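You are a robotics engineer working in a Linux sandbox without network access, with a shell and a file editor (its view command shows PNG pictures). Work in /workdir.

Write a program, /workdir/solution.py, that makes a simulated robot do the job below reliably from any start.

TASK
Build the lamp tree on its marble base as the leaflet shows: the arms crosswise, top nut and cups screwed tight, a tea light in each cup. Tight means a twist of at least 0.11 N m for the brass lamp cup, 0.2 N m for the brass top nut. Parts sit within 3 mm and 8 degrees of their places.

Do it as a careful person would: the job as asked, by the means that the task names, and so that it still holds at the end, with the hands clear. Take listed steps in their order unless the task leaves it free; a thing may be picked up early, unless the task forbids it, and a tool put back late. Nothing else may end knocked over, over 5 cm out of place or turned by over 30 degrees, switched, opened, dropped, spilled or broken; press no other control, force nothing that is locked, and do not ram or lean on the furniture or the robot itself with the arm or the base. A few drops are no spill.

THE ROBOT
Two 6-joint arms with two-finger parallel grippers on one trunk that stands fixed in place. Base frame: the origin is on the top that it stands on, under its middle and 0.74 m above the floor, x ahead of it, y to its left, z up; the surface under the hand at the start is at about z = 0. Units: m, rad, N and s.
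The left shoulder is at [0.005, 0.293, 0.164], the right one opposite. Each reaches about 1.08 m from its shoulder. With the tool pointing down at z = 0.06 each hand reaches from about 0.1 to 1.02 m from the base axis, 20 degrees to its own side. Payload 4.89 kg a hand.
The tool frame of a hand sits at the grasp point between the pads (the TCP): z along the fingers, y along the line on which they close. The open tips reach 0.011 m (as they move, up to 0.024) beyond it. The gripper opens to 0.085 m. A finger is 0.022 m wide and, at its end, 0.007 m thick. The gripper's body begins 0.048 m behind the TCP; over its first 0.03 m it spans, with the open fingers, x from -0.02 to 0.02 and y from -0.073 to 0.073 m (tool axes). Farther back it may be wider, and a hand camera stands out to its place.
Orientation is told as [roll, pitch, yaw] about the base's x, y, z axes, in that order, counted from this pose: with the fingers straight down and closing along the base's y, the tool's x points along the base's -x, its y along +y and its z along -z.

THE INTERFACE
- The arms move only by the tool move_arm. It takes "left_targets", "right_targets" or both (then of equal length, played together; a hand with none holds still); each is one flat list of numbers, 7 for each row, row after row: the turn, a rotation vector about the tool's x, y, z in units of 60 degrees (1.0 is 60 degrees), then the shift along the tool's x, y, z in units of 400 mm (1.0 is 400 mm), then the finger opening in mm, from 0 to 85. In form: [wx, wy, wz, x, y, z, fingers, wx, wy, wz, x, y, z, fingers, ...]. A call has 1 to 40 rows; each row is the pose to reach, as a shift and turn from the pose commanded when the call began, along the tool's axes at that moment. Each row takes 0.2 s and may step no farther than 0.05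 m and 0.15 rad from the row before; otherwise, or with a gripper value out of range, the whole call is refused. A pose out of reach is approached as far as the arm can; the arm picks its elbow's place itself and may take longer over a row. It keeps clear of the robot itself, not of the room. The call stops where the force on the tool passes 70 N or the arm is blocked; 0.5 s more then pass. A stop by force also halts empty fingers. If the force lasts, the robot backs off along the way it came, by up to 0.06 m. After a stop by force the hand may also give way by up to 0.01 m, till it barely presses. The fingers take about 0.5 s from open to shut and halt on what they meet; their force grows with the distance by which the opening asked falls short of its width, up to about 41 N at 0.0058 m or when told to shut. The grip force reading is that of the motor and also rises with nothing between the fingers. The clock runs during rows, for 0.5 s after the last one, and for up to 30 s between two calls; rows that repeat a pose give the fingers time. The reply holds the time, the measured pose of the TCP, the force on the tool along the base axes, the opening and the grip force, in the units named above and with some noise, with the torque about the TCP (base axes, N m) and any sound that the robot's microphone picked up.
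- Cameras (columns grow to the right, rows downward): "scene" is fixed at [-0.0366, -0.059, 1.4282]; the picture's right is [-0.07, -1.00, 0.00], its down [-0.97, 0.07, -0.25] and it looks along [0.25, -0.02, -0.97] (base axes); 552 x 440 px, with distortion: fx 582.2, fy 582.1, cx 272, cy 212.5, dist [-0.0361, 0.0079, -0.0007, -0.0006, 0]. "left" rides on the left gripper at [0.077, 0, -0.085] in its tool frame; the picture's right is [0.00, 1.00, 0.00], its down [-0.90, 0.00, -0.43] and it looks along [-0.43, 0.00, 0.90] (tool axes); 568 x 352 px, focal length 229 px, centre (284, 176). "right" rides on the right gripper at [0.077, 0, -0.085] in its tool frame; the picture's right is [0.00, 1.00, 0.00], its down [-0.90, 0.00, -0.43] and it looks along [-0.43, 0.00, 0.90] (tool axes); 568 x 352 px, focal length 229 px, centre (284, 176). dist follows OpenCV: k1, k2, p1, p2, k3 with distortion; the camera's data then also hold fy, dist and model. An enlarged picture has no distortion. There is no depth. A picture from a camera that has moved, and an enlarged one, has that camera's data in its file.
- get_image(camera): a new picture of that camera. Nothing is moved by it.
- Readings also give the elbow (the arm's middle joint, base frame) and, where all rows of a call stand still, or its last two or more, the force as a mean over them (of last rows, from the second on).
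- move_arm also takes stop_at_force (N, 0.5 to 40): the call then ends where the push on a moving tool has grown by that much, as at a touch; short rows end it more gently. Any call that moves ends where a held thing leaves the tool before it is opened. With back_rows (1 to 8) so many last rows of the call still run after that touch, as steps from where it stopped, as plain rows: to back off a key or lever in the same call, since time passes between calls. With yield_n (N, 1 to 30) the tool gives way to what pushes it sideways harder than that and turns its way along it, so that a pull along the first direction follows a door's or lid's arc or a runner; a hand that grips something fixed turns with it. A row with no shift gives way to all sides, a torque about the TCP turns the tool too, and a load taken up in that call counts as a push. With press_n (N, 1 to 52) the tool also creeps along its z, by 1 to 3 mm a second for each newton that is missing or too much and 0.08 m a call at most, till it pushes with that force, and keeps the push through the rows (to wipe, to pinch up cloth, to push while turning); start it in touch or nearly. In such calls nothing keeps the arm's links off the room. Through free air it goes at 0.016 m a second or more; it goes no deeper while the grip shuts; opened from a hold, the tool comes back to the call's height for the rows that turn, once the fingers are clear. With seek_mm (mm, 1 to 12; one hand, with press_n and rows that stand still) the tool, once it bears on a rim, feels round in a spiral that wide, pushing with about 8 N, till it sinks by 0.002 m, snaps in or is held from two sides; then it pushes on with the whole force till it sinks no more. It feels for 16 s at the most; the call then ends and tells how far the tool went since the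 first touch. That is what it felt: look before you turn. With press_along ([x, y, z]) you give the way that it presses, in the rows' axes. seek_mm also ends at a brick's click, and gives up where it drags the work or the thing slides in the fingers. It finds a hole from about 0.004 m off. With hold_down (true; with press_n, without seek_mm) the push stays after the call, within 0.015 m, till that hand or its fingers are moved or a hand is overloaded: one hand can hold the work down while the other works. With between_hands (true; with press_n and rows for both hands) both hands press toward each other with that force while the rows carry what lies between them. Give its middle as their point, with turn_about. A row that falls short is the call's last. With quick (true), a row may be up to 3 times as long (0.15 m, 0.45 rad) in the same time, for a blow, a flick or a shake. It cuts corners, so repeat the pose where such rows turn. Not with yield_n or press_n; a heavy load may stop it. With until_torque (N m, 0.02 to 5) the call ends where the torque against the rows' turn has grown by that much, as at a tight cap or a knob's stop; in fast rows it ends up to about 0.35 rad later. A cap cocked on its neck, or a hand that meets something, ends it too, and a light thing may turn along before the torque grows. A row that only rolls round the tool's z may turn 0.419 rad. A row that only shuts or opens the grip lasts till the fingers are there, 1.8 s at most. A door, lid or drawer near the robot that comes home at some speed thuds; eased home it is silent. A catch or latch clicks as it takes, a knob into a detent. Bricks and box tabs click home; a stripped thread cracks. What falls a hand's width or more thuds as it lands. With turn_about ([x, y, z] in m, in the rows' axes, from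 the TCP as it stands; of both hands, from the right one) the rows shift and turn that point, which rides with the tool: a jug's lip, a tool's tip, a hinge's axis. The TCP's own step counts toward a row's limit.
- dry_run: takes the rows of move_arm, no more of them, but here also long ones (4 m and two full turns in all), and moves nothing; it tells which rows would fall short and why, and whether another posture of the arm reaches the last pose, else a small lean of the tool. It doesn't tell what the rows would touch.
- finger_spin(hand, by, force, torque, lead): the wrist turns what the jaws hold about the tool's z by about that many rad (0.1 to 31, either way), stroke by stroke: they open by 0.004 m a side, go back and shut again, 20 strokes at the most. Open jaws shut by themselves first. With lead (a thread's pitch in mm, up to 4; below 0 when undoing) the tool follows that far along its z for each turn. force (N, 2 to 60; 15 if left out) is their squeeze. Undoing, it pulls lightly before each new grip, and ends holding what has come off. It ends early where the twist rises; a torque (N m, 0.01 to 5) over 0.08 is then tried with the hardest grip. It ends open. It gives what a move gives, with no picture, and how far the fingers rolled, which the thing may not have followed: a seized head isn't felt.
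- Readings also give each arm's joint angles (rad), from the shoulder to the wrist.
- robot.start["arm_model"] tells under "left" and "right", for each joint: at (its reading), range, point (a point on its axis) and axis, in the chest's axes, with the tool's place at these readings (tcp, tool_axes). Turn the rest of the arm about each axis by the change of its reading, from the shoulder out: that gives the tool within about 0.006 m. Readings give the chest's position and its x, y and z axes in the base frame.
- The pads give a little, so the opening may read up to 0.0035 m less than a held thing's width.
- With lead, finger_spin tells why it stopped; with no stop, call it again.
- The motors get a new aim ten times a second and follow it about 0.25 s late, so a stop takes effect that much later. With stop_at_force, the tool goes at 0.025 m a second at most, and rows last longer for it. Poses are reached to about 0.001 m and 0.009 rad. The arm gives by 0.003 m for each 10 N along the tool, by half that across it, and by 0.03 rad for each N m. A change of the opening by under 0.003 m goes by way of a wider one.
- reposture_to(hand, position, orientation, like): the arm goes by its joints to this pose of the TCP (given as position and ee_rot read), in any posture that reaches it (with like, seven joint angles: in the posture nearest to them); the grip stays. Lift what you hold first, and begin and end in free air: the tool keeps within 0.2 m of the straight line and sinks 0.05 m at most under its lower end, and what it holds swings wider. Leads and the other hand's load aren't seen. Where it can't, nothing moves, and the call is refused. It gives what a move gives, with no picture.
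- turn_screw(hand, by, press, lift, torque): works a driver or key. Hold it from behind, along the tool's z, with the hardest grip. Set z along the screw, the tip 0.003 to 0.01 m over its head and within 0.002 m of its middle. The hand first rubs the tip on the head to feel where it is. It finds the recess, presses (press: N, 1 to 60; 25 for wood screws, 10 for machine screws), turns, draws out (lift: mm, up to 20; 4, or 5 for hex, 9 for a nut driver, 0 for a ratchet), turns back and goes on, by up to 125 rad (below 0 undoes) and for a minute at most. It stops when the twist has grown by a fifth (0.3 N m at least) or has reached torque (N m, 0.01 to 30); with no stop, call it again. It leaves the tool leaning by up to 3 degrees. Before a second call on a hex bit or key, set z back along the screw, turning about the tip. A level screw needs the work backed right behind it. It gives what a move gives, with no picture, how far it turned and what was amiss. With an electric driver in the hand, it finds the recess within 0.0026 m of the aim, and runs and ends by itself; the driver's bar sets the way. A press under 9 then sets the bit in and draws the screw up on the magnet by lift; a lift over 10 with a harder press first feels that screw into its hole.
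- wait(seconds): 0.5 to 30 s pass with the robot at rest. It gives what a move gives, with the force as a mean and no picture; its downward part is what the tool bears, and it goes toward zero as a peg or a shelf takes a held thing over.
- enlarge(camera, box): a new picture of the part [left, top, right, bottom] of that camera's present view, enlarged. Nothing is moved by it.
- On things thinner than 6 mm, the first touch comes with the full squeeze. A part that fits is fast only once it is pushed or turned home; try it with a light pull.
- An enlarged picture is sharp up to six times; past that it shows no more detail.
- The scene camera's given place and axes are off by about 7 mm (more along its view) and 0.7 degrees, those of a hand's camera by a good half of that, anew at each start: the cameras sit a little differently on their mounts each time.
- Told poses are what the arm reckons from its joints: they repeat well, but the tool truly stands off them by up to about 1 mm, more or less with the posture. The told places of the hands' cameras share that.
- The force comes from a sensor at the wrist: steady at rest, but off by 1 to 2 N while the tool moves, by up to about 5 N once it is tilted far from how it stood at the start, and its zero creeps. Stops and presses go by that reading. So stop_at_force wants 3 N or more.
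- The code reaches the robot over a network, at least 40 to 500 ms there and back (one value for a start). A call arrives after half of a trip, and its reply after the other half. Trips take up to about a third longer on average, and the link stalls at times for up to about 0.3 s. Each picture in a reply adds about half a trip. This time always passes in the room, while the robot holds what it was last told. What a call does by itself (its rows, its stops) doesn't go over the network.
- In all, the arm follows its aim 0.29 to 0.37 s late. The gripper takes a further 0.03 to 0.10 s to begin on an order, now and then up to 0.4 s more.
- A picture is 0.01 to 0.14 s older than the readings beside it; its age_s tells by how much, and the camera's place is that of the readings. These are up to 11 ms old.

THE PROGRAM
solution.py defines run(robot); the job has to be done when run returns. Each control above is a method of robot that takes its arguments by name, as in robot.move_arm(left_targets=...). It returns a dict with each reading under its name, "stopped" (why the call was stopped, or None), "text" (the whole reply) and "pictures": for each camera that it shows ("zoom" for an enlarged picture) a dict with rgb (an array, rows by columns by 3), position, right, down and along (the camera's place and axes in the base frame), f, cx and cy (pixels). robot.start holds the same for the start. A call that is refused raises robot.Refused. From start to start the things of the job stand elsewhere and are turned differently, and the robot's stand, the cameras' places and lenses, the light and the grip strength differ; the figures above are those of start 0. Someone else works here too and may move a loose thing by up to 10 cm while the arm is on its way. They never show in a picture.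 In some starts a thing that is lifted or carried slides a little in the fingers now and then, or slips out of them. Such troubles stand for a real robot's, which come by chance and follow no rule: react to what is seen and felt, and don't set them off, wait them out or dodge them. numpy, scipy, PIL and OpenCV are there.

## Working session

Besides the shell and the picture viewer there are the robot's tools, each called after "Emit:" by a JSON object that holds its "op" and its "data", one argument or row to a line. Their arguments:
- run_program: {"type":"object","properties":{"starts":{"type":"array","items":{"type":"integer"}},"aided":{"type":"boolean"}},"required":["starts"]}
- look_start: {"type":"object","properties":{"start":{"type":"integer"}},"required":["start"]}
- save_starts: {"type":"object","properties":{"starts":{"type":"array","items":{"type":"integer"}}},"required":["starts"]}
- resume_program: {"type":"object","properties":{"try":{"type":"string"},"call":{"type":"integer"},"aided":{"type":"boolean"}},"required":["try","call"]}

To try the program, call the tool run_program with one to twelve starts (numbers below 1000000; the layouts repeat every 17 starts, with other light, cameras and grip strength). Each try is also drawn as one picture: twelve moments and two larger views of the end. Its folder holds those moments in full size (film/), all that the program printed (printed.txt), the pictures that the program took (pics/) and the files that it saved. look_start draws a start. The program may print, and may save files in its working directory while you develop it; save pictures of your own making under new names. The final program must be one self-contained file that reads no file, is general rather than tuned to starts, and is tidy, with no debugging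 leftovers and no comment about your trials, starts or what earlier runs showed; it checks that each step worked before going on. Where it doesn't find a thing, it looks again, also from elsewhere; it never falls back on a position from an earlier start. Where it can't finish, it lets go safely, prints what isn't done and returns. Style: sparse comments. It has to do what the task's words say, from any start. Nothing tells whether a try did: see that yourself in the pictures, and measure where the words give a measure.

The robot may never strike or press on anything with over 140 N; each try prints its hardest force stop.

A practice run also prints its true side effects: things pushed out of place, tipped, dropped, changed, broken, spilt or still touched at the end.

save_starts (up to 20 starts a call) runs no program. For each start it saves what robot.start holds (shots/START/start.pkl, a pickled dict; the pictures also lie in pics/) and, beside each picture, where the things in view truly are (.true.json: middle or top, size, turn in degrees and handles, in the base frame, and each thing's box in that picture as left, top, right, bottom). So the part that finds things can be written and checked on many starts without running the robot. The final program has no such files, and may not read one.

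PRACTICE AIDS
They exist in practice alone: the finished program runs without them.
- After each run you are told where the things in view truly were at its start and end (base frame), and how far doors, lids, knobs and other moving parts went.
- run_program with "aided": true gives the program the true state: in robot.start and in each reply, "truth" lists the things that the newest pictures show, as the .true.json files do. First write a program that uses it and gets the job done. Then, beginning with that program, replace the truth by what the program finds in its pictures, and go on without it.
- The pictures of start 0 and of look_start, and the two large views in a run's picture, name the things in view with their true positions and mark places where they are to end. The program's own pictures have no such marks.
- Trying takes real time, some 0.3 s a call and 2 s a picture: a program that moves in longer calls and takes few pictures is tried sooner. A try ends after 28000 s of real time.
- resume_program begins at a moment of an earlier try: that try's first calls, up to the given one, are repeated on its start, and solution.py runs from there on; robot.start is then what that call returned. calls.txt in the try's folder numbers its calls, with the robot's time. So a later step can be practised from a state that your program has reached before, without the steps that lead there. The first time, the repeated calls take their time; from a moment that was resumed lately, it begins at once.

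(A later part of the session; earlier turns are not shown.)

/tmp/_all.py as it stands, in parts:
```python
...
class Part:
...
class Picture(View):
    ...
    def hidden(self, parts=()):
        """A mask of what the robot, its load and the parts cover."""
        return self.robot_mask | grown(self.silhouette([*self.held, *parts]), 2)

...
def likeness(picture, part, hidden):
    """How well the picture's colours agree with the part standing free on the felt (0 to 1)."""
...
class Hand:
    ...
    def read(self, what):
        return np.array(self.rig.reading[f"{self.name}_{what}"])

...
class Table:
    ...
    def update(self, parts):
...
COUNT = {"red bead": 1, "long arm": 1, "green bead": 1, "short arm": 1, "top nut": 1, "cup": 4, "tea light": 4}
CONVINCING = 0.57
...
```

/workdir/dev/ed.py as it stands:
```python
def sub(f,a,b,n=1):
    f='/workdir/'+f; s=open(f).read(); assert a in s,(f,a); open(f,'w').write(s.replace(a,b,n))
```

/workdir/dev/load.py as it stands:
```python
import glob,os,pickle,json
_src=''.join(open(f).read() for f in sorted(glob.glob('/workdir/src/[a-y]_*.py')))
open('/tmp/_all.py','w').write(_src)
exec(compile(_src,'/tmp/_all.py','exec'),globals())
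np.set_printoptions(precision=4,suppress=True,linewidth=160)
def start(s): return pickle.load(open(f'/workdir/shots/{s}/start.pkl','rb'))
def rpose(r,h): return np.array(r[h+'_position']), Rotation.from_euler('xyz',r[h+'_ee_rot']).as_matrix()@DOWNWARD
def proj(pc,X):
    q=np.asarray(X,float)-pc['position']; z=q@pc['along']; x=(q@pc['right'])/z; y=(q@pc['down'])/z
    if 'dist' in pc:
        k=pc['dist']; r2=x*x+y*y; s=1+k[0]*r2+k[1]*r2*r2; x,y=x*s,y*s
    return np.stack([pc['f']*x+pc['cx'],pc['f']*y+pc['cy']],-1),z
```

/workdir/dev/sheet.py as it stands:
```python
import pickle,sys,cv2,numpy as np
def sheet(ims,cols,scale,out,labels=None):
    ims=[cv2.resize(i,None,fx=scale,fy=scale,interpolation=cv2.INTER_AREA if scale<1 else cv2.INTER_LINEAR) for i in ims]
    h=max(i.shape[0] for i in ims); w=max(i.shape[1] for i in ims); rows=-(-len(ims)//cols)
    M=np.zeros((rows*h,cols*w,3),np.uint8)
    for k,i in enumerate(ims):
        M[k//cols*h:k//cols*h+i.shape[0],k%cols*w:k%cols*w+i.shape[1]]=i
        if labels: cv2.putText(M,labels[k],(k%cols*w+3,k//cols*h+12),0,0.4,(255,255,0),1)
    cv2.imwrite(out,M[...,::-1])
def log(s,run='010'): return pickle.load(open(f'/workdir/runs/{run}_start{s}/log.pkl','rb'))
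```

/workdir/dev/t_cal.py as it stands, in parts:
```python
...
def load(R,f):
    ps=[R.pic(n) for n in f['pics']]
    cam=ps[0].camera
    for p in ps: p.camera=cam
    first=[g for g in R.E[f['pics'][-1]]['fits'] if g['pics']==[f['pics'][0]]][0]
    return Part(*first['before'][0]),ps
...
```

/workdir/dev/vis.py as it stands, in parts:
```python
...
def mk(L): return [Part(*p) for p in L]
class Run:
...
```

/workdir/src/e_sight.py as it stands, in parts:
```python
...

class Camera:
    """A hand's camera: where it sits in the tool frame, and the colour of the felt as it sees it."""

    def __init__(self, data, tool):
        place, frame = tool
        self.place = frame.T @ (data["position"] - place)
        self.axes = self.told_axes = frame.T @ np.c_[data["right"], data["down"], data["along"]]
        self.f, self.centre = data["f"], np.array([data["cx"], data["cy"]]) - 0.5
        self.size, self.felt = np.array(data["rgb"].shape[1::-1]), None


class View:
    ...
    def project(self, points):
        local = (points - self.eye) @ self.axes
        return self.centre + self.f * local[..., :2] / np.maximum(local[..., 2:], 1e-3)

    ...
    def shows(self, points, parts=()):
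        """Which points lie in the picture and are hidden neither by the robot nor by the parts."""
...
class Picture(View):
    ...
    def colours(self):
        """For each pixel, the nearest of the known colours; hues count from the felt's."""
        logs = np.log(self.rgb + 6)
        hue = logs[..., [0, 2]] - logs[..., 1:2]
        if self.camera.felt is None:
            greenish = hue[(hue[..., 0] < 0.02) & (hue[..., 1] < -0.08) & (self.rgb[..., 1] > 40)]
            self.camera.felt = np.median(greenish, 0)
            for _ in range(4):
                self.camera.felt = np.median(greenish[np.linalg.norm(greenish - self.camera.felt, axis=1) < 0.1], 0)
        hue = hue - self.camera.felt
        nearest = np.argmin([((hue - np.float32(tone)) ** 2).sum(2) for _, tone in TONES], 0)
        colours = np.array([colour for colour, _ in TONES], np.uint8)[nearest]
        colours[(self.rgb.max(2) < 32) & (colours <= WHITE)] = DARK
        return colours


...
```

```bash
cd /workdir && ls shots | sort -n | tr '\n' ' '; cat src/h_table.py; cat src/a_head.py | head -30
```

```text
0 1 2 3 4 5 6 7 8 9 10 11 12 13 14 15 16 17 18 19 20 21 22 23 24 25 26 27 28 29 30 31 32 33 

# ---------------------------------------------------------------- the table and what else stands on it

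class Table:
    """A map of how often the cameras have seen the felt bare or covered, and the obstacles that follow from it."""

    CELL = 0.005
    XS, YS = np.arange(0.0, 1.0, CELL), np.arange(-1.1, 1.1, CELL)
    POINTS = np.dstack(np.broadcast_arrays(XS[:, None], YS, 0.0))

    def __init__(self, arms):
        self.clear()
        feet = [(arm.shoulder * arm.flip)[:2] for arm in arms]
        self.explained = np.any([np.linalg.norm(self.POINTS[..., :2] - foot, axis=2) < 0.1 for foot in feet + [(0, 0)]], 0)
        self.least = min(y for _, y in feet) - 0.115, max(y for _, y in feet) + 0.115, 0.55
        self.bounds, self.prisms = self.least, []

    def clear(self):
        self.felt, self.covered = (np.zeros(self.POINTS.shape[:2], int) for _ in range(2))

    def add(self, picture):
        pixels = np.round(picture.project(self.POINTS)).astype(int)
        shown = ((pixels >= 0) & (pixels < picture.size)).all(2) & ((self.POINTS - picture.eye) @ picture.axes[:, 2] > 0.05)
        shown &= np.linalg.norm((self.POINTS - picture.eye)[..., :2], axis=2) < 2 * picture.eye[2]
        columns, rows = np.clip(pixels, 0, picture.size - 1).transpose(2, 0, 1)
        shown &= ~picture.hidden()[rows, columns]
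        felt = ndimage.binary_opening(picture.colours == FELT, iterations=2)[rows, columns]
        self.felt += shown & felt
        self.covered += shown & ~felt

    def update(self, parts):
        for part in parts:
            self.explained |= gap_to_prisms(self.POINTS + (part.place[2] + 0.005) * UP, np.array(part.prisms()[:1])) < 0.015
        patches = ndimage.label(ndimage.binary_opening(2 * self.felt > self.covered, iterations=2))[0]
        top = patches == 1 + np.argmax(np.bincount(patches.ravel(), minlength=2)[1:])
        rows = top[(self.XS > 0.2) & (self.XS < 0.5) & top.any(1)]
        if not len(rows):
            return
        right, left = self.YS[rows.argmax(1)], self.YS[::-1][rows[:, ::-1].argmax(1)]
        far = np.where(top.any(0), self.XS[::-1][top[::-1].argmax(0)], 0)
        right, left, back = np.percentile(right, 35), np.percentile(left, 65), np.percentile(far[abs(self.YS) < 0.6], 90)
        self.bounds = min(right, self.least[0]), max(left, self.least[1]), max(back, self.least[2])
        within = (self.YS > right + 0.015) & (self.YS < left - 0.015)
        far = np.maximum(ndimage.median_filter(far, 5), 0.35)
        self.prisms = self._leaning(far, within & (far < self.bounds[2] - 0.04))
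        self.prisms += self._lying(within & (self.XS[:, None] < far - 0.01))

    def _leaning(self, far, blocked):
        """Whatever ends the felt before the back wall is taken to slope up from there."""
        prisms, back = [], self.bounds[2]
        for (run,) in ndimage.find_objects(ndimage.label(blocked)[0]):
            first = run.start
            for last in range(run.start, run.stop):
                if last + 1 == run.stop or np.ptp(far[first:last + 2]) > 0.011:
                    front, low, high = far[first:last + 1].min(), self.YS[first], self.YS[last]
                    middle, half = ((front + back) / 2, (low + high) / 2), ((back - front) / 2, (high - low + self.CELL) / 2)
                    prisms.append(prism(middle, half, high=0.28, slope=1.45))
                    first = last + 1
        return prisms

    def _lying(self, area):
        unknown = area & (self.covered > 0) & (self.felt == 0) & ~self.explained
        mask = cv2.morphologyEx(unknown.astype(np.uint8), cv2.MORPH_OPEN, np.ones((3, 3)))
        prisms = []
        for outline in cv2.findContours(mask, cv2.RETR_EXTERNAL, cv2.CHAIN_APPROX_SIMPLE)[0]:
            middle, sides, angle = cv2.minAreaRect(self.POINTS[outline[:, 0, 1], outline[:, 0, 0], :2].astype(np.float32))
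            prisms.append(prism(middle, np.divide(sides, 2), np.radians(angle), radius=self.CELL, high=0.035))
        return prisms

    def bare(self, places, radius):
        """Whether the felt was seen free this far round each place."""
        room = ndimage.distance_transform_edt(np.pad(self.felt, 1))[1:-1, 1:-1] * self.CELL
        cells = np.round((places[:, :2] - self.POINTS[0, 0, :2]) / self.CELL).astype(int)
        return room[tuple(np.clip(cells, 0, np.array(room.shape) - 1).T)] > radius
"""Builds the lamp tree: red bead, long arm, green bead, short arm, top nut, four cups, four tea lights."""
from collections import Counter, namedtuple
from functools import cached_property
from itertools import product

import cv2
import numpy as np
from scipy import ndimage
from scipy.spatial.transform import Rotation

UP = np.array([0.0, 0.0, 1.0])
DOWNWARD = np.diag([-1.0, 1.0, -1.0])
MIRROR = np.array([1.0, -1.0, 1.0])


class Trouble(Exception):
    """A step did not work out."""


class NoWay(Trouble):
    """An arm can't get to a pose."""


def turn(vector):
    return Rotation.from_rotvec(vector).as_matrix()


def turn_vector(matrix):
    return Rotation.from_matrix(matrix).as_rotvec()
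```

Emit:
{"op": "save_starts", "data": {
  "starts": [500,501,502,503,504,505,506,507,508,509,510,511,512,513,514,515,516,517,518,519]
}}

```text
shots/500: start.pkl, pics/000_scene.true.json, pics/000_right.true.json, pics/000_left.true.json
shots/501: start.pkl, pics/000_scene.true.json, pics/000_right.true.json, pics/000_left.true.json
shots/502: start.pkl, pics/000_scene.true.json, pics/000_right.true.json, pics/000_left.true.json
shots/503: start.pkl, pics/000_scene.true.json, pics/000_right.true.json, pics/000_left.true.json
shots/504: start.pkl, pics/000_scene.true.json, pics/000_right.true.json, pics/000_left.true.json
shots/505: start.pkl, pics/000_scene.true.json, pics/000_right.true.json, pics/000_left.true.json
shots/506: start.pkl, pics/000_scene.true.json, pics/000_right.true.json, pics/000_left.true.json
shots/507: start.pkl, pics/000_scene.true.json, pics/000_right.true.json, pics/000_left.true.json
shots/508: start.pkl, pics/000_scene.true.json, pics/000_right.true.json, pics/000_left.true.json
shots/509: start.pkl, pics/000_scene.true.json, pics/000_right.true.json, pics/000_left.true.json
shots/510: start.pkl, pics/000_scene.true.json, pics/000_right.true.json, pics/000_left.true.json
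shots/511: start.pkl, pics/000_scene.true.json, pics/000_right.true.json, pics/000_left.true.json
shots/512: start.pkl, pics/000_scene.true.json, pics/000_right.true.json, pics/000_left.true.json
shots/513: start.pkl, pics/000_scene.true.json, pics/000_right.true.json, pics/000_left.true.json
shots/514: start.pkl, pics/000_scene.true.json, pics/000_right.true.json, pics/000_left.true.json
shots/515: start.pkl, pics/000_scene.true.json, pics/000_right.true.json, pics/000_left.true.json
shots/516: start.pkl, pics/000_scene.true.json, pics/000_right.true.json, pics/000_left.true.json
shots/517: start.pkl, pics/000_scene.true.json, pics/000_right.true.json, pics/000_left.true.json
shots/518: start.pkl, pics/000_scene.true.json, pics/000_right.true.json, pics/000_left.true.json
shots/519: start.pkl, pics/000_scene.true.json, pics/000_right.true.json, pics/000_left.true.json
```

Emit:
{"op": "save_starts", "data": {
  "starts": [520,521,522,523,524,525,526,527,528,529,530,531,532,533,534,535,536,537,538,539]
}}

```text
shots/520: start.pkl, pics/000_scene.true.json, pics/000_right.true.json, pics/000_left.true.json
shots/521: start.pkl, pics/000_scene.true.json, pics/000_right.true.json, pics/000_left.true.json
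shots/522: start.pkl, pics/000_scene.true.json, pics/000_right.true.json, pics/000_left.true.json
shots/523: start.pkl, pics/000_scene.true.json, pics/000_right.true.json, pics/000_left.true.json
shots/524: start.pkl, pics/000_scene.true.json, pics/000_right.true.json, pics/000_left.true.json
shots/525: start.pkl, pics/000_scene.true.json, pics/000_right.true.json, pics/000_left.true.json
shots/526: start.pkl, pics/000_scene.true.json, pics/000_right.true.json, pics/000_left.true.json
shots/527: start.pkl, pics/000_scene.true.json, pics/000_right.true.json, pics/000_left.true.json
shots/528: start.pkl, pics/000_scene.true.json, pics/000_right.true.json, pics/000_left.true.json
shots/529: start.pkl, pics/000_scene.true.json, pics/000_right.true.json, pics/000_left.true.json
shots/530: start.pkl, pics/000_scene.true.json, pics/000_right.true.json, pics/000_left.true.json
shots/531: start.pkl, pics/000_scene.true.json, pics/000_right.true.json, pics/000_left.true.json
shots/532: start.pkl, pics/000_scene.true.json, pics/000_right.true.json, pics/000_left.true.json
shots/533: start.pkl, pics/000_scene.true.json, pics/000_right.true.json, pics/000_left.true.json
shots/534: start.pkl, pics/000_scene.true.json, pics/000_right.true.json, pics/000_left.true.json
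shots/535: start.pkl, pics/000_scene.true.json, pics/000_right.true.json, pics/000_left.true.json
shots/536: start.pkl, pics/000_scene.true.json, pics/000_right.true.json, pics/000_left.true.json
shots/537: start.pkl, pics/000_scene.true.json, pics/000_right.true.json, pics/000_left.true.json
shots/538: start.pkl, pics/000_scene.true.json, pics/000_right.true.json, pics/000_left.true.json
shots/539: start.pkl, pics/000_scene.true.json, pics/000_right.true.json, pics/000_left.true.json
```

Emit:
{"op": "save_starts", "data": {
  "starts": [540,541,542,543,544,545,546,547,548,549,550,551,552,553,554,555,556,557,558,559]
}}

```text
shots/540: start.pkl, pics/000_scene.true.json, pics/000_right.true.json, pics/000_left.true.json
shots/541: start.pkl, pics/000_scene.true.json, pics/000_right.true.json, pics/000_left.true.json
shots/542: start.pkl, pics/000_scene.true.json, pics/000_right.true.json, pics/000_left.true.json
shots/543: start.pkl, pics/000_scene.true.json, pics/000_right.true.json, pics/000_left.true.json
shots/544: start.pkl, pics/000_scene.true.json, pics/000_right.true.json, pics/000_left.true.json
shots/545: start.pkl, pics/000_scene.true.json, pics/000_right.true.json, pics/000_left.true.json
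shots/546: start.pkl, pics/000_scene.true.json, pics/000_right.true.json, pics/000_left.true.json
shots/547: start.pkl, pics/000_scene.true.json, pics/000_right.true.json, pics/000_left.true.json
shots/548: start.pkl, pics/000_scene.true.json, pics/000_right.true.json, pics/000_left.true.json
shots/549: start.pkl, pics/000_scene.true.json, pics/000_right.true.json, pics/000_left.true.json
shots/550: start.pkl, pics/000_scene.true.json, pics/000_right.true.json, pics/000_left.true.json
shots/551: start.pkl, pics/000_scene.true.json, pics/000_right.true.json, pics/000_left.true.json
shots/552: start.pkl, pics/000_scene.true.json, pics/000_right.true.json, pics/000_left.true.json
shots/553: start.pkl, pics/000_scene.true.json, pics/000_right.true.json, pics/000_left.true.json
shots/554: start.pkl, pics/000_scene.true.json, pics/000_right.true.json, pics/000_left.true.json
shots/555: start.pkl, pics/000_scene.true.json, pics/000_right.true.json, pics/000_left.true.json
shots/556: start.pkl, pics/000_scene.true.json, pics/000_right.true.json, pics/000_left.true.json
shots/557: start.pkl, pics/000_scene.true.json, pics/000_right.true.json, pics/000_left.true.json
shots/558: start.pkl, pics/000_scene.true.json, pics/000_right.true.json, pics/000_left.true.json
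shots/559: start.pkl, pics/000_scene.true.json, pics/000_right.true.json, pics/000_left.true.json
```

Emit:
{"op": "save_starts", "data": {
  "starts": [560,561,562,563,564,565,566,567,568,569,570,571,572,573,574,575,576,577,578,579]
}}

```text
shots/560: start.pkl, pics/000_scene.true.json, pics/000_right.true.json, pics/000_left.true.json
shots/561: start.pkl, pics/000_scene.true.json, pics/000_right.true.json, pics/000_left.true.json
shots/562: start.pkl, pics/000_scene.true.json, pics/000_right.true.json, pics/000_left.true.json
shots/563: start.pkl, pics/000_scene.true.json, pics/000_right.true.json, pics/000_left.true.json
shots/564: start.pkl, pics/000_scene.true.json, pics/000_right.true.json, pics/000_left.true.json
shots/565: start.pkl, pics/000_scene.true.json, pics/000_right.true.json, pics/000_left.true.json
shots/566: start.pkl, pics/000_scene.true.json, pics/000_right.true.json, pics/000_left.true.json
shots/567: start.pkl, pics/000_scene.true.json, pics/000_right.true.json, pics/000_left.true.json
shots/568: start.pkl, pics/000_scene.true.json, pics/000_right.true.json, pics/000_left.true.json
shots/569: start.pkl, pics/000_scene.true.json, pics/000_right.true.json, pics/000_left.true.json
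shots/570: start.pkl, pics/000_scene.true.json, pics/000_right.true.json, pics/000_left.true.json
shots/571: start.pkl, pics/000_scene.true.json, pics/000_right.true.json, pics/000_left.true.json
shots/572: start.pkl, pics/000_scene.true.json, pics/000_right.true.json, pics/000_left.true.json
shots/573: start.pkl, pics/000_scene.true.json, pics/000_right.true.json, pics/000_left.true.json
shots/574: start.pkl, pics/000_scene.true.json, pics/000_right.true.json, pics/000_left.true.json
shots/575: start.pkl, pics/000_scene.true.json, pics/000_right.true.json, pics/000_left.true.json
shots/576: start.pkl, pics/000_scene.true.json, pics/000_right.true.json, pics/000_left.true.json
shots/577: start.pkl, pics/000_scene.true.json, pics/000_right.true.json, pics/000_left.true.json
shots/578: start.pkl, pics/000_scene.true.json, pics/000_right.true.json, pics/000_left.true.json
shots/579: start.pkl, pics/000_scene.true.json, pics/000_right.true.json, pics/000_left.true.json
```

Emit:
{"op": "save_starts", "data": {
  "starts": [580,581,582,583,584,585,586,587,588,589,590,591,592,593,594,595,596,597,598,599]
}}

```text
shots/580: start.pkl, pics/000_scene.true.json, pics/000_right.true.json, pics/000_left.true.json
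shots/581: start.pkl, pics/000_scene.true.json, pics/000_right.true.json, pics/000_left.true.json
shots/582: start.pkl, pics/000_scene.true.json, pics/000_right.true.json, pics/000_left.true.json
shots/583: start.pkl, pics/000_scene.true.json, pics/000_right.true.json, pics/000_left.true.json
shots/584: start.pkl, pics/000_scene.true.json, pics/000_right.true.json, pics/000_left.true.json
shots/585: start.pkl, pics/000_scene.true.json, pics/000_right.true.json, pics/000_left.true.json
shots/586: start.pkl, pics/000_scene.true.json, pics/000_right.true.json, pics/000_left.true.json
shots/587: start.pkl, pics/000_scene.true.json, pics/000_right.true.json, pics/000_left.true.json
shots/588: start.pkl, pics/000_scene.true.json, pics/000_right.true.json, pics/000_left.true.json
shots/589: start.pkl, pics/000_scene.true.json, pics/000_right.true.json, pics/000_left.true.json
shots/590: start.pkl, pics/000_scene.true.json, pics/000_right.true.json, pics/000_left.true.json
shots/591: start.pkl, pics/000_scene.true.json, pics/000_right.true.json, pics/000_left.true.json
shots/592: start.pkl, pics/000_scene.true.json, pics/000_right.true.json, pics/000_left.true.json
shots/593: start.pkl, pics/000_scene.true.json, pics/000_right.true.json, pics/000_left.true.json
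shots/594: start.pkl, pics/000_scene.true.json, pics/000_right.true.json, pics/000_left.true.json
shots/595: start.pkl, pics/000_scene.true.json, pics/000_right.true.json, pics/000_left.true.json
shots/596: start.pkl, pics/000_scene.true.json, pics/000_right.true.json, pics/000_left.true.json
shots/597: start.pkl, pics/000_scene.true.json, pics/000_right.true.json, pics/000_left.true.json
shots/598: start.pkl, pics/000_scene.true.json, pics/000_right.true.json, pics/000_left.true.json
shots/599: start.pkl, pics/000_scene.true.json, pics/000_right.true.json, pics/000_left.true.json
```

Emit:
{"op": "save_starts", "data": {
  "starts": [600,601,602,603,604,605,606,607,608,609,610,611,612,613,614,615,616,617,618,619]
}}

```text
shots/600: start.pkl, pics/000_scene.true.json, pics/000_right.true.json, pics/000_left.true.json
shots/601: start.pkl, pics/000_scene.true.json, pics/000_right.true.json, pics/000_left.true.json
shots/602: start.pkl, pics/000_scene.true.json, pics/000_right.true.json, pics/000_left.true.json
shots/603: start.pkl, pics/000_scene.true.json, pics/000_right.true.json, pics/000_left.true.json
shots/604: start.pkl, pics/000_scene.true.json, pics/000_right.true.json, pics/000_left.true.json
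shots/605: start.pkl, pics/000_scene.true.json, pics/000_right.true.json, pics/000_left.true.json
shots/606: start.pkl, pics/000_scene.true.json, pics/000_right.true.json, pics/000_left.true.json
shots/607: start.pkl, pics/000_scene.true.json, pics/000_right.true.json, pics/000_left.true.json
shots/608: start.pkl, pics/000_scene.true.json, pics/000_right.true.json, pics/000_left.true.json
shots/609: start.pkl, pics/000_scene.true.json, pics/000_right.true.json, pics/000_left.true.json
shots/610: start.pkl, pics/000_scene.true.json, pics/000_right.true.json, pics/000_left.true.json
shots/611: start.pkl, pics/000_scene.true.json, pics/000_right.true.json, pics/000_left.true.json
shots/612: start.pkl, pics/000_scene.true.json, pics/000_right.true.json, pics/000_left.true.json
shots/613: start.pkl, pics/000_scene.true.json, pics/000_right.true.json, pics/000_left.true.json
shots/614: start.pkl, pics/000_scene.true.json, pics/000_right.true.json, pics/000_left.true.json
shots/615: start.pkl, pics/000_scene.true.json, pics/000_right.true.json, pics/000_left.true.json
shots/616: start.pkl, pics/000_scene.true.json, pics/000_right.true.json, pics/000_left.true.json
shots/617: start.pkl, pics/000_scene.true.json, pics/000_right.true.json, pics/000_left.true.json
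shots/618: start.pkl, pics/000_scene.true.json, pics/000_right.true.json, pics/000_left.true.json
shots/619: start.pkl, pics/000_scene.true.json, pics/000_right.true.json, pics/000_left.true.json
```

Emit:
{"op": "save_starts", "data": {
  "starts": [620,621,622,623,624,625,626,627,628,629,630,631,632,633,634,635,636,637,638,639]
}}

```text
shots/620: start.pkl, pics/000_scene.true.json, pics/000_right.true.json, pics/000_left.true.json
shots/621: start.pkl, pics/000_scene.true.json, pics/000_right.true.json, pics/000_left.true.json
shots/622: start.pkl, pics/000_scene.true.json, pics/000_right.true.json, pics/000_left.true.json
shots/623: start.pkl, pics/000_scene.true.json, pics/000_right.true.json, pics/000_left.true.json
shots/624: start.pkl, pics/000_scene.true.json, pics/000_right.true.json, pics/000_left.true.json
shots/625: start.pkl, pics/000_scene.true.json, pics/000_right.true.json, pics/000_left.true.json
shots/626: start.pkl, pics/000_scene.true.json, pics/000_right.true.json, pics/000_left.true.json
shots/627: start.pkl, pics/000_scene.true.json, pics/000_right.true.json, pics/000_left.true.json
shots/628: start.pkl, pics/000_scene.true.json, pics/000_right.true.json, pics/000_left.true.json
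shots/629: start.pkl, pics/000_scene.true.json, pics/000_right.true.json, pics/000_left.true.json
shots/630: start.pkl, pics/000_scene.true.json, pics/000_right.true.json, pics/000_left.true.json
shots/631: start.pkl, pics/000_scene.true.json, pics/000_right.true.json, pics/000_left.true.json
shots/632: start.pkl, pics/000_scene.true.json, pics/000_right.true.json, pics/000_left.true.json
shots/633: start.pkl, pics/000_scene.true.json, pics/000_right.true.json, pics/000_left.true.json
shots/634: start.pkl, pics/000_scene.true.json, pics/000_right.true.json, pics/000_left.true.json
shots/635: start.pkl, pics/000_scene.true.json, pics/000_right.true.json, pics/000_left.true.json
shots/636: start.pkl, pics/000_scene.true.json, pics/000_right.true.json, pics/000_left.true.json
shots/637: start.pkl, pics/000_scene.true.json, pics/000_right.true.json, pics/000_left.true.json
shots/638: start.pkl, pics/000_scene.true.json, pics/000_right.true.json, pics/000_left.true.json
shots/639: start.pkl, pics/000_scene.true.json, pics/000_right.true.json, pics/000_left.true.json
```

```bash
cd /workdir && cat > dev/casts.py <<'E'
exec(open('dev/load.py').read())
import warnings; warnings.simplefilter('ignore')
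def hues(rgb):
    rgb=cv2.GaussianBlur(rgb.astype(np.float32),(0,0),0.8)
    logs=np.log(rgb+6); return rgb,logs[...,[0,2]]-logs[...,1:2]
def old(rgb,hue):
    g=hue[(hue[...,0]<0.02)&(hue[...,1]<-0.08)&(rgb[...,1]>40)]
    m=np.median(g,0)
    for _ in range(4): m=np.median(g[np.linalg.norm(g-m,axis=1)<0.1],0)
    return m
def geo(pc,rgb,hue):
    X=np.array(list(product(np.arange(0.15,0.45,0.005),np.arange(-0.4,0.4,0.005),[0])))
    uv,z=proj(pc,X); ok=(z>0.05)&(uv>=0).all(1)&(uv[:,0]<rgb.shape[1]-1)&(uv[:,1]<rgb.shape[0]*0.6)
    uv=np.round(uv[ok]).astype(int); h=hue[uv[:,1],uv[:,0]]; c=rgb[uv[:,1],uv[:,0]]
    if len(h)<50: return np.full(2,np.nan),0,np.zeros(3)
    m=np.median(h,0)
    for _ in range(4): k=np.linalg.norm(h-m,axis=1)<0.1; m=np.median(h[k],0)
    return m,k.mean(),np.median(c[k],0)
R=[]
for s in sorted(map(int,os.listdir('shots'))):
    st=start(s)
    for h in('left','right'):
        pc=st['pictures'][h]; rgb,hue=hues(pc['rgb']); m,share,c=geo(pc,rgb,hue); o=old(rgb,hue)
        R.append((s,h,m,share,c,o))
pickle.dump(R,open('/tmp/casts.pkl','wb'))
G=np.array([r[2] for r in R]); C=np.array([r[4] for r in R]); ok=np.array([r[3]>0.4 for r in R])
print(len(R),ok.sum()); print(np.percentile(G[ok],[0,1,5,50,95,99,100],axis=0).T); print(np.percentile(C[ok],[0,1,5,50,95,99,100],axis=0).T)
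for r in R:
    if r[3]>0.4 and not np.linalg.norm(r[2]-r[5])<0.04: print(*r)
E
python dev/casts.py
```

```text
348 316
[[-0.3134 -0.2435 -0.2022 -0.1469 -0.0803  0.0577  0.0715]
 [-0.3435 -0.2859 -0.2581 -0.2169 -0.1583 -0.1242 -0.0938]]
[[ 40.5402  49.4962  56.0294  71.0114  88.7426  99.4509 160.1144]
 [ 37.8041  47.4054  66.5027  84.4292 102.6337 115.8248 152.3944]
 [ 32.0744  41.4498  51.1207  66.6914  83.0872  92.4129 137.3227]]
6 left [-0.2338 -0.1748] 0.8111924686192469 [52.5262 68.0775 56.0805] [-0.006  -0.0914]
12 right [ 0.0715 -0.1347] 0.8920353982300885 [51.3901 47.1077 40.2489] [-0.1483 -0.2318]
14 left [-0.2281 -0.1654] 0.8611884865366759 [66.7147 86.5901 72.1294] [-0.0152 -0.0898]
29 right [ 0.067  -0.1238] 0.8886354998099582 [54.7551 50.76   44.4603] [-0.1566 -0.2113]
505 right [ 0.0528 -0.1491] 0.7965367965367965 [51.8023 48.9626 41.3302] [-0.1692 -0.2292]
507 left [-0.222  -0.1841] 0.8744747899159664 [56.3218 72.3584 59.065 ] [-0.0097 -0.1017]
521 left [ 0.0467 -0.1011] 0.8037735849056604 [160.1144 152.3944 137.3227] [-0.155  -0.1754]
521 right [-0.1949 -0.1783] 0.7872503840245776 [63.7171 78.9118 64.8694] [ 0.011 -0.102]
528 right [-0.1984 -0.2025] 0.7519193857965452 [63.5341 79.0829 63.5069] [ 0.0083 -0.1329]
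555 left [ 0.033  -0.1497] 0.4706293706293706 [135.2624 130.3509 110.8932] [-0.1861 -0.2364]
556 right [ 0.0586 -0.1174] 0.9127789046653144 [49.3408 46.2158 40.5757] [-0.1604 -0.2114]
572 right [-0.2163 -0.1702] 0.6449456975772765 [62.4035 79.4953 65.8091] [-0.0161 -0.111 ]
599 right [-0.2276 -0.1591] 0.868491680085883 [74.0995 94.5981 79.9175] [-0.0275 -0.0971]
607 right [ 0.0599 -0.1447] 0.8209920920201293 [40.5402 37.8041 32.0744] [-0.1612 -0.2234]
612 right [-0.2207 -0.1673] 0.8473098887886985 [59.2712 75.6301 63.1006] [-0.0154 -0.1008]
624 right [ 0.0173 -0.0938] 0.859413634758036 [48.121  47.1306 42.1274] [-0.2019 -0.1914]
```

```bash
cd /workdir && cat > dev/casts2.py <<'E'
exec(open('dev/casts.py').read().split('R=[]')[0])
def mode(h):
    h=h[::1+len(h)//1500]
    near=np.linalg.norm(h[:,None]-h,axis=2)<0.06
    k=near[near.sum(1).argmax()]
    return np.median(h[k],0),k.mean()
rows=[]
for d in sorted(glob.glob('runs/03[2-7]_start*')):
    for side in('left','right'):
        fs=sorted(glob.glob(d+f'/pics/*_{side}.png'),key=lambda f:int(os.path.basename(f).split('_')[0]))
        if len(fs)<2: continue
        f=fs[1]; pc=json.load(open(f[:-4]+'.json')); pc={k:np.array(v) if isinstance(v,list) else v for k,v in pc.items()}
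        rgb,hue=hues(cv2.imread(f)[...,::-1])
        X=np.array(list(product(np.arange(0.12,0.45,0.005),np.arange(-0.4,0.4,0.005),[0])))
        uv,z=proj(pc,X); ok=(z>0.05)&(uv>=0).all(1)&(uv[:,0]<rgb.shape[1]-1)&(uv[:,1]<rgb.shape[0]-1)
        uv=np.round(uv[ok]).astype(int)
        m,share=mode(hue[uv[:,1],uv[:,0]]); w,ws=mode(hue.reshape(-1,2))
        rows.append((f,m,share,old(rgb,hue),w,ws))
print(len(rows),'least share',sorted(r[2] for r in rows)[:8],'whole',sorted(r[5] for r in rows)[:8])
for r in rows:
    if np.linalg.norm(r[1]-r[3])>0.02 or np.linalg.norm(r[1]-r[4])>0.02: print(*r)
G=np.array([r[1] for r in rows]); print(np.percentile(G,[0,1,5,50,95,99,100],axis=0).T)
E
cat runs/037_start80/pics/006_left.json | head -c 600; python dev/casts2.py
```

```text
{"position": [0.2821, 0.249, 0.5245], "right": [0.0037, 0.9999, 0.01], "down": [0.9901, -0.005, 0.1405], "along": [0.1405, 0.0094, -0.99], "f": 229.2, "cx": 284.0, "cy": 176.0, "age_s": 0.042}82 least share [np.float64(0.3450074515648286), np.float64(0.5138081395348837), np.float64(0.7317236753856472), np.float64(0.7459239130434783), np.float64(0.7460857726344452), np.float64(0.75), np.float64(0.7531943510423672), np.float64(0.7536912751677852)] whole [np.float64(0.4313462826523778), np.float64(0.43871399866041527), np.float64(0.4407233757535164), np.float64(0.44273275284661756), np.float64(0.44273275284661756), np.float64(0.44273275284661756), np.float64(0.44407233757535164), np.float64(0.4447421299397187)]
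runs/032_start32/pics/423_left.png [ 0.0292 -0.1261] 0.3450074515648286 [-0.1674 -0.2241] [-0.1668 -0.2243] 0.4855994641661085
runs/035_start57/pics/013_right.png [-0.1487 -0.2115] 0.7317236753856472 [-0.1517 -0.2102] [ 0.0569 -0.129 ] 0.44273275284661756
runs/036_start62/pics/012_right.png [-0.1451 -0.2222] 0.7537112010796221 [-0.1467 -0.223 ] [ 0.0591 -0.1415] 0.4822505023442733
runs/037_start70/pics/007_right.png [-0.1588 -0.1872] 0.7862440997977074 [-0.1612 -0.1901] [ 0.0447 -0.1135] 0.44809109176155393
runs/037_start74/pics/013_right.png [-0.1513 -0.2101] 0.75 [-0.1535 -0.2099] [ 0.0527 -0.1293] 0.44809109176155393
runs/037_start78/pics/013_right.png [-0.1589 -0.222 ] 0.8073825503355705 [-0.1605 -0.2221] [ 0.0433 -0.1401] 0.43871399866041527
runs/037_start79/pics/014_right.png [-0.1227 -0.2248] 0.7531943510423672 [-0.1233 -0.225 ] [ 0.0786 -0.1407] 0.4882786336235767
runs/037_start80/pics/006_left.png [ 0.1278 -0.3906] 0.7460857726344452 [-0.001  -0.1354] [ 0.1311 -0.3855] 0.5920964501004689
[[-0.2281 -0.2271 -0.2095 -0.1595 -0.102   0.0479  0.1278]
 [-0.3906 -0.3079 -0.2559 -0.2139 -0.1764 -0.158  -0.1261]]
```

```bash
cd /workdir && cat > dev/casts3.py <<'E'
exec(open('dev/casts.py').read().split('R=[]')[0]); exec(open('dev/sheet.py').read())
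def modes(h,c):
    k=slice(None,None,1+len(h)//1500); h,c=h[k],c[k]
    near=np.linalg.norm(h[:,None]-h,axis=2)<0.06; out=[]; free=np.ones(len(h),bool)
    for _ in range(3):
        n=(near&free).sum(1)*free; k=near[n.argmax()]&free
        if k.mean()>0.08: out.append((np.median(h[k],0),k.mean(),np.median(c[k],0)))
        free&=~k
    return out
R=[]
for s in sorted(map(int,os.listdir('shots'))):
    st=start(s)
    for h in('left','right'):
        pc=st['pictures'][h]; rgb,hue=hues(pc['rgb']); k=rgb.max(2)>25
        M=modes(hue[k],rgb[k]); m=min(M,key=lambda m:m[0].sum())
        mask=ndimage.binary_erosion(np.linalg.norm(hue-m[0],axis=2)<0.08,iterations=3)
        g=pc['rgb'].astype(np.float32)[...,1]; hp=g-cv2.GaussianBlur(g,(0,0),1.5)
        grain=np.std(hp[mask]) if mask.any() else 0
        gr=np.hypot(*np.gradient(g)); g2=np.hypot(*np.gradient(cv2.GaussianBlur(g,(0,0),1.5))); top=g2>np.percentile(g2,98.5)
        R.append((s,h,*m[0],m[1],m[2][1],grain,np.mean(gr[top])/np.mean(g2[top]),np.mean(pc['rgb'].max(2)>=254)))
A=np.array([r[2:] for r in R]); print('hr hb share G grain sharp clipped'); print(np.percentile(A,[0,1,5,25,50,75,95,99,100],axis=0))
pick=[]
for j,n in((0,(1,3)),(1,(3,1)),(3,(3,3)),(4,(0,2)),(5,(2,0)),(6,(0,2))):
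    o=np.argsort(A[:,j]); pick+=list(o[:n[0]])+list(o[len(o)-n[1]:])
sheet([start(R[i][0])['pictures'][R[i][1]]['rgb'] for i in pick],4,0.66,'/tmp/casts.png',[f'{R[i][0]}{R[i][1][0]} '+' '.join(f'{x:.2f}' for x in A[i]) for i in pick])
E
python dev/casts3.py
```

```text
hr hb share G grain sharp clipped
[[ -0.3226  -0.336    0.1217  60.5766   0.637    1.4447   0.    ]
 [ -0.2471  -0.2854   0.1643  64.5853   0.7189   1.4948   0.    ]
 [ -0.2096  -0.2599   0.2339  70.0942   0.775    1.5298   0.    ]
 [ -0.1745  -0.2346   0.3206  78.7502   0.9295   1.6816   0.    ]
 [ -0.1577  -0.2198   0.3623  84.5883   1.2293   1.8422   0.    ]
 [ -0.1395  -0.1989   0.4013  90.8552   1.6122   1.9873   0.0003]
 [ -0.1017  -0.172    0.4712  98.899    2.1139   2.177    0.0037]
 [ -0.0733  -0.1409   0.5633 110.7378   2.2796   2.3681   0.0171]
 [  0.0472  -0.1028   0.9019 148.3486   8.4194   2.4342   0.033 ]]
```

View /tmp/casts.png

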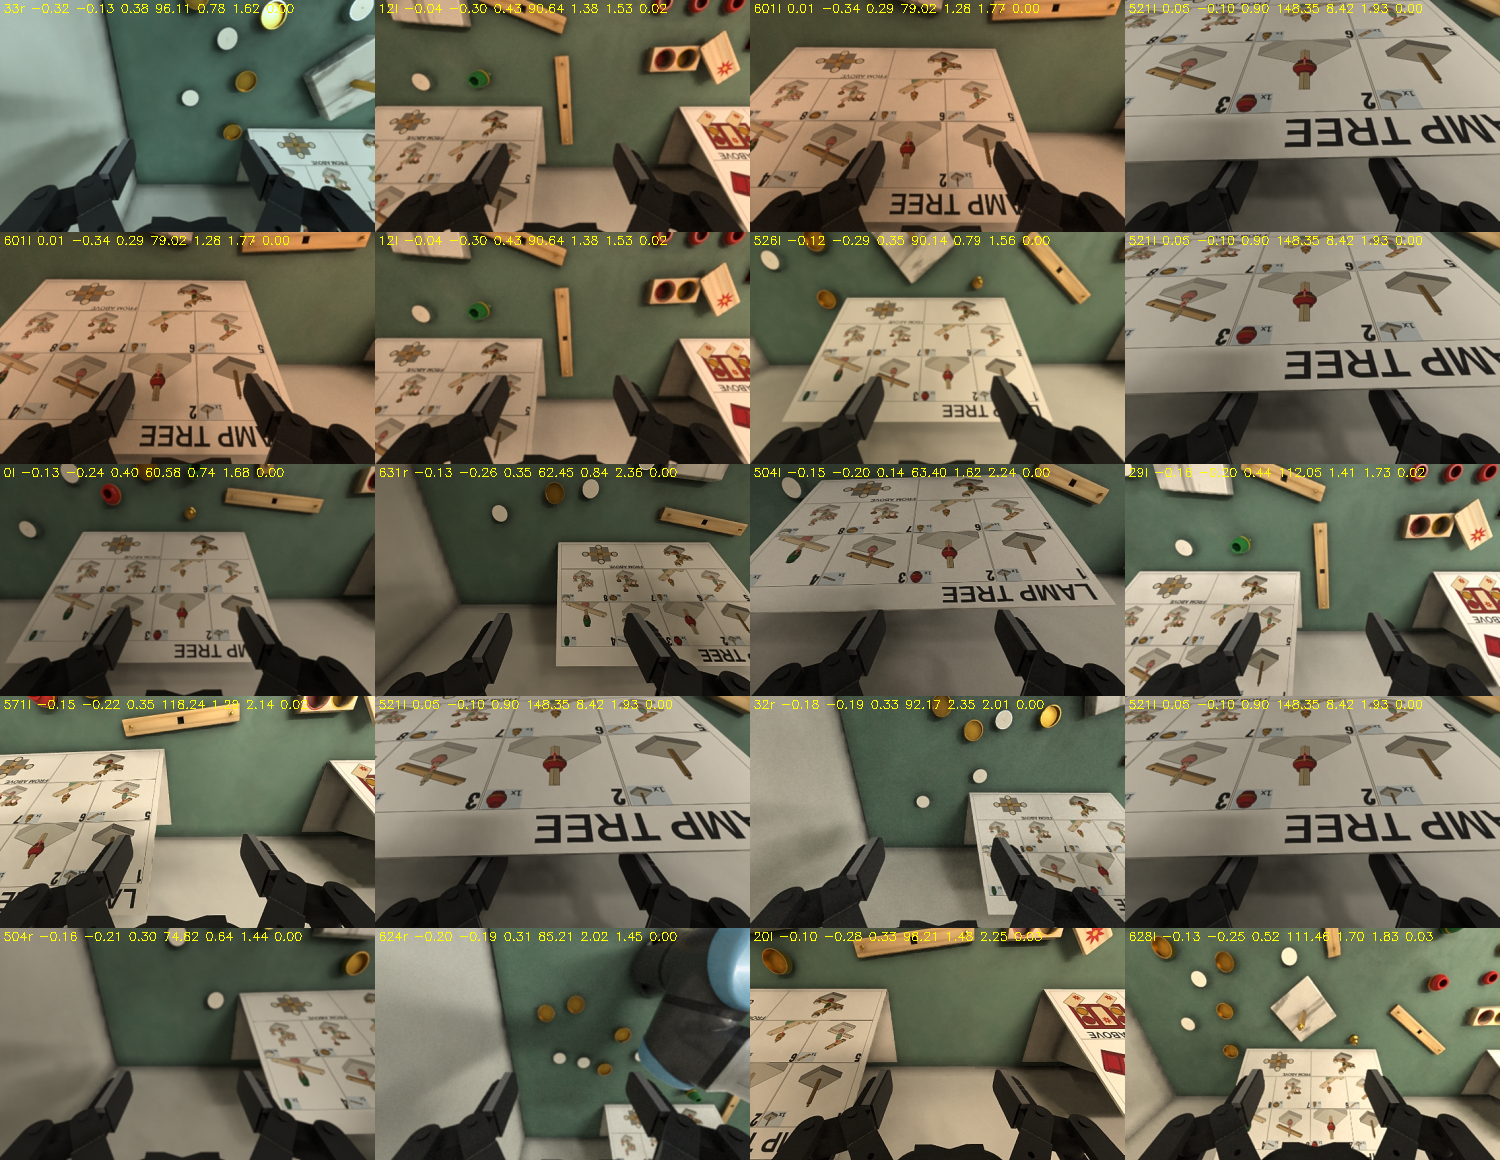

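```bash
cd /workdir && cp -r src /tmp/src_037 && python - <<'E'
exec(open('dev/ed.py').read())
sub('src/e_sight.py','''            greenish = hue[(hue[..., 0] < 0.02) & (hue[..., 1] < -0.08) & (self.rgb[..., 1] > 40)]
            self.camera.felt = np.median(greenish, 0)
            for _ in range(4):
                self.camera.felt = np.median(greenish[np.linalg.norm(greenish - self.camera.felt, axis=1) < 0.1], 0)
''','''            ahead = np.array(list(product(np.arange(0.12, 0.45, 0.012), np.arange(-0.4, 0.4, 0.012), [0])))
            columns, rows = self.project(ahead[self.shows(ahead)]).astype(int).T
            self.camera.felt = commonest(hue[rows, columns], 0.07)
''')
sub('src/e_sight.py','''class Camera:
''','''def commonest(vectors, spread):
    """The middle of the densest cluster."""
    near = np.linalg.norm(vectors[:, None] - vectors, axis=2) < spread
    return np.median(vectors[near[near.sum(1).argmax()]], 0)


class Camera:
''')
E
cat dev/ed.py; ls runs/*/log.pkl | tail -30; nproc; ls dev
```

```text
def sub(f,a,b,n=1):
    f='/workdir/'+f; s=open(f).read(); assert a in s,(f,a); open(f,'w').write(s.replace(a,b,n))
runs/028_start34/log.pkl
runs/028_start43/log.pkl
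runs/034_start25/log.pkl
runs/034_start30/log.pkl
runs/034_start34/log.pkl
runs/034_start43/log.pkl
runs/035_start46/log.pkl
runs/035_start47/log.pkl
runs/035_start48/log.pkl
runs/035_start49/log.pkl
runs/035_start50/log.pkl
runs/035_start51/log.pkl
runs/035_start52/log.pkl
runs/035_start53/log.pkl
runs/035_start54/log.pkl
runs/035_start55/log.pkl
runs/035_start56/log.pkl
runs/035_start57/log.pkl
runs/036_start50/log.pkl
runs/036_start58/log.pkl
runs/036_start59/log.pkl
runs/036_start60/log.pkl
runs/036_start61/log.pkl
runs/036_start62/log.pkl
runs/036_start63/log.pkl
runs/036_start64/log.pkl
runs/036_start65/log.pkl
runs/036_start66/log.pkl
runs/036_start67/log.pkl
runs/036_start68/log.pkl
2
casts.py
casts2.py
casts3.py
dbg.py
dmix.py
drawmix.py
e1.py
e10.py
e11.py
e12.py
e13.py
e2.py
e3.py
e4.py
e5.py
e6.py
e7.py
e8.py
e9.py
ed.py
feas.py
ins.py
load.py
mk.sh
mock.py
mock2.py
mockall.sh
r1.py
r2.py
r3.py
remix.py
remixall.sh
shape.py
sheet.py
t1.py
t10.py
t11.py
t2.py
t3.py
t4.py
t5.py
t6.py
t7.py
t8.py
t9.py
t_cal.py
t_cal2.py
tt.py
vis.py
x1.py
x2.py
x3.py
x4.py
x5.py
xh.py
xlib.py
```

```bash
cd /workdir && cat > dev/t_cast.py <<'E'
exec(open('dev/vis.py').read())
import sys
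GAINS={'none':(1,1,1),'orange':(1.25,0.92,0.76),'cyan':(0.8,1.02,1.15),'orange+':(1.55,1.15,0.95),'cyan+':(1.0,1.28,1.45),'bright':(1.35,)*3,'dark':(0.68,)*3,'or-':(0.95,0.7,0.58),'cy-':(0.58,0.74,0.85)}
def cast(R,n,g,felt):
    e=R.E[n]; cam=Camera.__new__(Camera); cam.__dict__.update(e['cam']); cam.felt=felt; data=dict(e['data'])
    data['rgb']=np.clip(cv2.imdecode(data['rgb'],1)*np.float32(g),0,255).astype(np.uint8)
    return Picture(data,cam,e['place'],e['balls'],mk(e['held']))
stats={g:Counter() for g in GAINS}; worst={g:[] for g in GAINS}
for name in sys.argv[1:]:
    R=Run(name); firsts=[n for n,e in R.E.items() if e['cam']['felt'] is None and e['data']['f']<240][:2]
    felts={g:[] for g in GAINS}
    for g,v in GAINS.items():
        for n in firsts: p=cast(R,n,v,None); p.colours; felts[g].append(p.camera.felt)
    for n,e in R.E.items():
        if e['cam']['felt'] is None: continue
        c=int(np.argmin([np.linalg.norm(f-e['cam']['felt']) for f in felts['none']]))
        ms=[m for m in e.get('matches',[]) if m['merit']>0.6]
        if not ms: continue
        P={g:cast(R,n,v,felts[g][c]) for g,v in GAINS.items()}; p0=cast(R,n,(1,1,1),e['cam']['felt'])
        for m in ms:
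            part=Part(*m['after']); hid=p0.hidden(mk(m['covers'])); l0=likeness(p0,part,hid)
            for g,p in P.items():
                merit=m['merit']*(likeness(p,part,hid)/l0)**0.75
                stats[g][part.kind,merit>CONVINCING]+=1
                if merit<=CONVINCING: worst[g].append((name,n,part.kind,round(float(merit),2)))
for g in GAINS:
    print(g,{k:f"{stats[g][k,False]}/{stats[g][k,False]+stats[g][k,True]}" for k in COUNT},worst[g][:3])
E
export MALLOC_TRIM_THRESHOLD_=2000000000 MALLOC_MMAP_THRESHOLD_=2000000000
(python dev/t_cast.py 036_start5{0,8,9} 036_start6{0,1,2} > /tmp/c1.txt 2>&1 & python dev/t_cast.py 036_start6{3,4,5,6,7,8} > /tmp/c2.txt 2>&1; wait); cat /tmp/c1.txt /tmp/c2.txt
```

```text
none {'red bead': '0/12', 'long arm': '0/12', 'green bead': '0/12', 'short arm': '0/13', 'top nut': '0/15', 'cup': '0/60', 'tea light': '0/61'} []
orange {'red bead': '0/12', 'long arm': '0/12', 'green bead': '0/12', 'short arm': '0/13', 'top nut': '0/15', 'cup': '1/60', 'tea light': '8/61'} [('036_start58', 123, 'tea light', 0.35), ('036_start59', 77, 'cup', 0.55), ('036_start60', 23, 'tea light', 0.16)]
cyan {'red bead': '0/12', 'long arm': '0/12', 'green bead': '0/12', 'short arm': '0/13', 'top nut': '0/15', 'cup': '0/60', 'tea light': '0/61'} []
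orange+ {'red bead': '0/12', 'long arm': '2/12', 'green bead': '0/12', 'short arm': '3/13', 'top nut': '0/15', 'cup': '1/60', 'tea light': '41/61'} [('036_start50', 28, 'tea light', 0.22), ('036_start50', 29, 'tea light', 0.15), ('036_start50', 118, 'tea light', 0.48)]
cyan+ {'red bead': '0/12', 'long arm': '0/12', 'green bead': '0/12', 'short arm': '0/13', 'top nut': '0/15', 'cup': '0/60', 'tea light': '0/61'} []
bright {'red bead': '0/12', 'long arm': '0/12', 'green bead': '0/12', 'short arm': '0/13', 'top nut': '0/15', 'cup': '0/60', 'tea light': '8/61'} [('036_start58', 25, 'tea light', 0.56), ('036_start58', 27, 'tea light', 0.56), ('036_start58', 145, 'tea light', 0.4)]
dark {'red bead': '0/12', 'long arm': '0/12', 'green bead': '0/12', 'short arm': '0/13', 'top nut': '0/15', 'cup': '0/60', 'tea light': '0/61'} []
or- {'red bead': '0/12', 'long arm': '0/12', 'green bead': '0/12', 'short arm': '0/13', 'top nut': '0/15', 'cup': '0/60', 'tea light': '0/61'} []
cy- {'red bead': '0/12', 'long arm': '0/12', 'green bead': '0/12', 'short arm': '0/13', 'top nut': '0/15', 'cup': '0/60', 'tea light': '0/61'} []
none {'red bead': '0/12', 'long arm': '0/14', 'green bead': '0/14', 'short arm': '0/15', 'top nut': '0/14', 'cup': '0/63', 'tea light': '0/63'} []
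orange {'red bead': '0/12', 'long arm': '0/14', 'green bead': '0/14', 'short arm': '0/15', 'top nut': '0/14', 'cup': '0/63', 'tea light': '8/63'} [('036_start63', 36, 'tea light', 0.12), ('036_start63', 37, 'tea light', 0.14), ('036_start63', 38, 'tea light', 0.27)]
cyan {'red bead': '0/12', 'long arm': '0/14', 'green bead': '0/14', 'short arm': '0/15', 'top nut': '0/14', 'cup': '0/63', 'tea light': '0/63'} []
orange+ {'red bead': '0/12', 'long arm': '1/14', 'green bead': '0/14', 'short arm': '2/15', 'top nut': '0/14', 'cup': '0/63', 'tea light': '41/63'} [('036_start63', 24, 'tea light', 0.18), ('036_start63', 36, 'tea light', 0.04), ('036_start63', 37, 'tea light', 0.04)]
cyan+ {'red bead': '0/12', 'long arm': '0/14', 'green bead': '0/14', 'short arm': '0/15', 'top nut': '0/14', 'cup': '0/63', 'tea light': '0/63'} []
bright {'red bead': '0/12', 'long arm': '0/14', 'green bead': '0/14', 'short arm': '0/15', 'top nut': '0/14', 'cup': '0/63', 'tea light': '2/63'} [('036_start63', 38, 'tea light', 0.33), ('036_start63', 155, 'tea light', 0.17)]
dark {'red bead': '0/12', 'long arm': '0/14', 'green bead': '0/14', 'short arm': '0/15', 'top nut': '0/14', 'cup': '0/63', 'tea light': '0/63'} []
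or- {'red bead': '0/12', 'long arm': '0/14', 'green bead': '0/14', 'short arm': '0/15', 'top nut': '0/14', 'cup': '0/63', 'tea light': '0/63'} []
cy- {'red bead': '0/12', 'long arm': '0/14', 'green bead': '0/14', 'short arm': '0/15', 'top nut': '0/14', 'cup': '0/63', 'tea light': '0/63'} []
```

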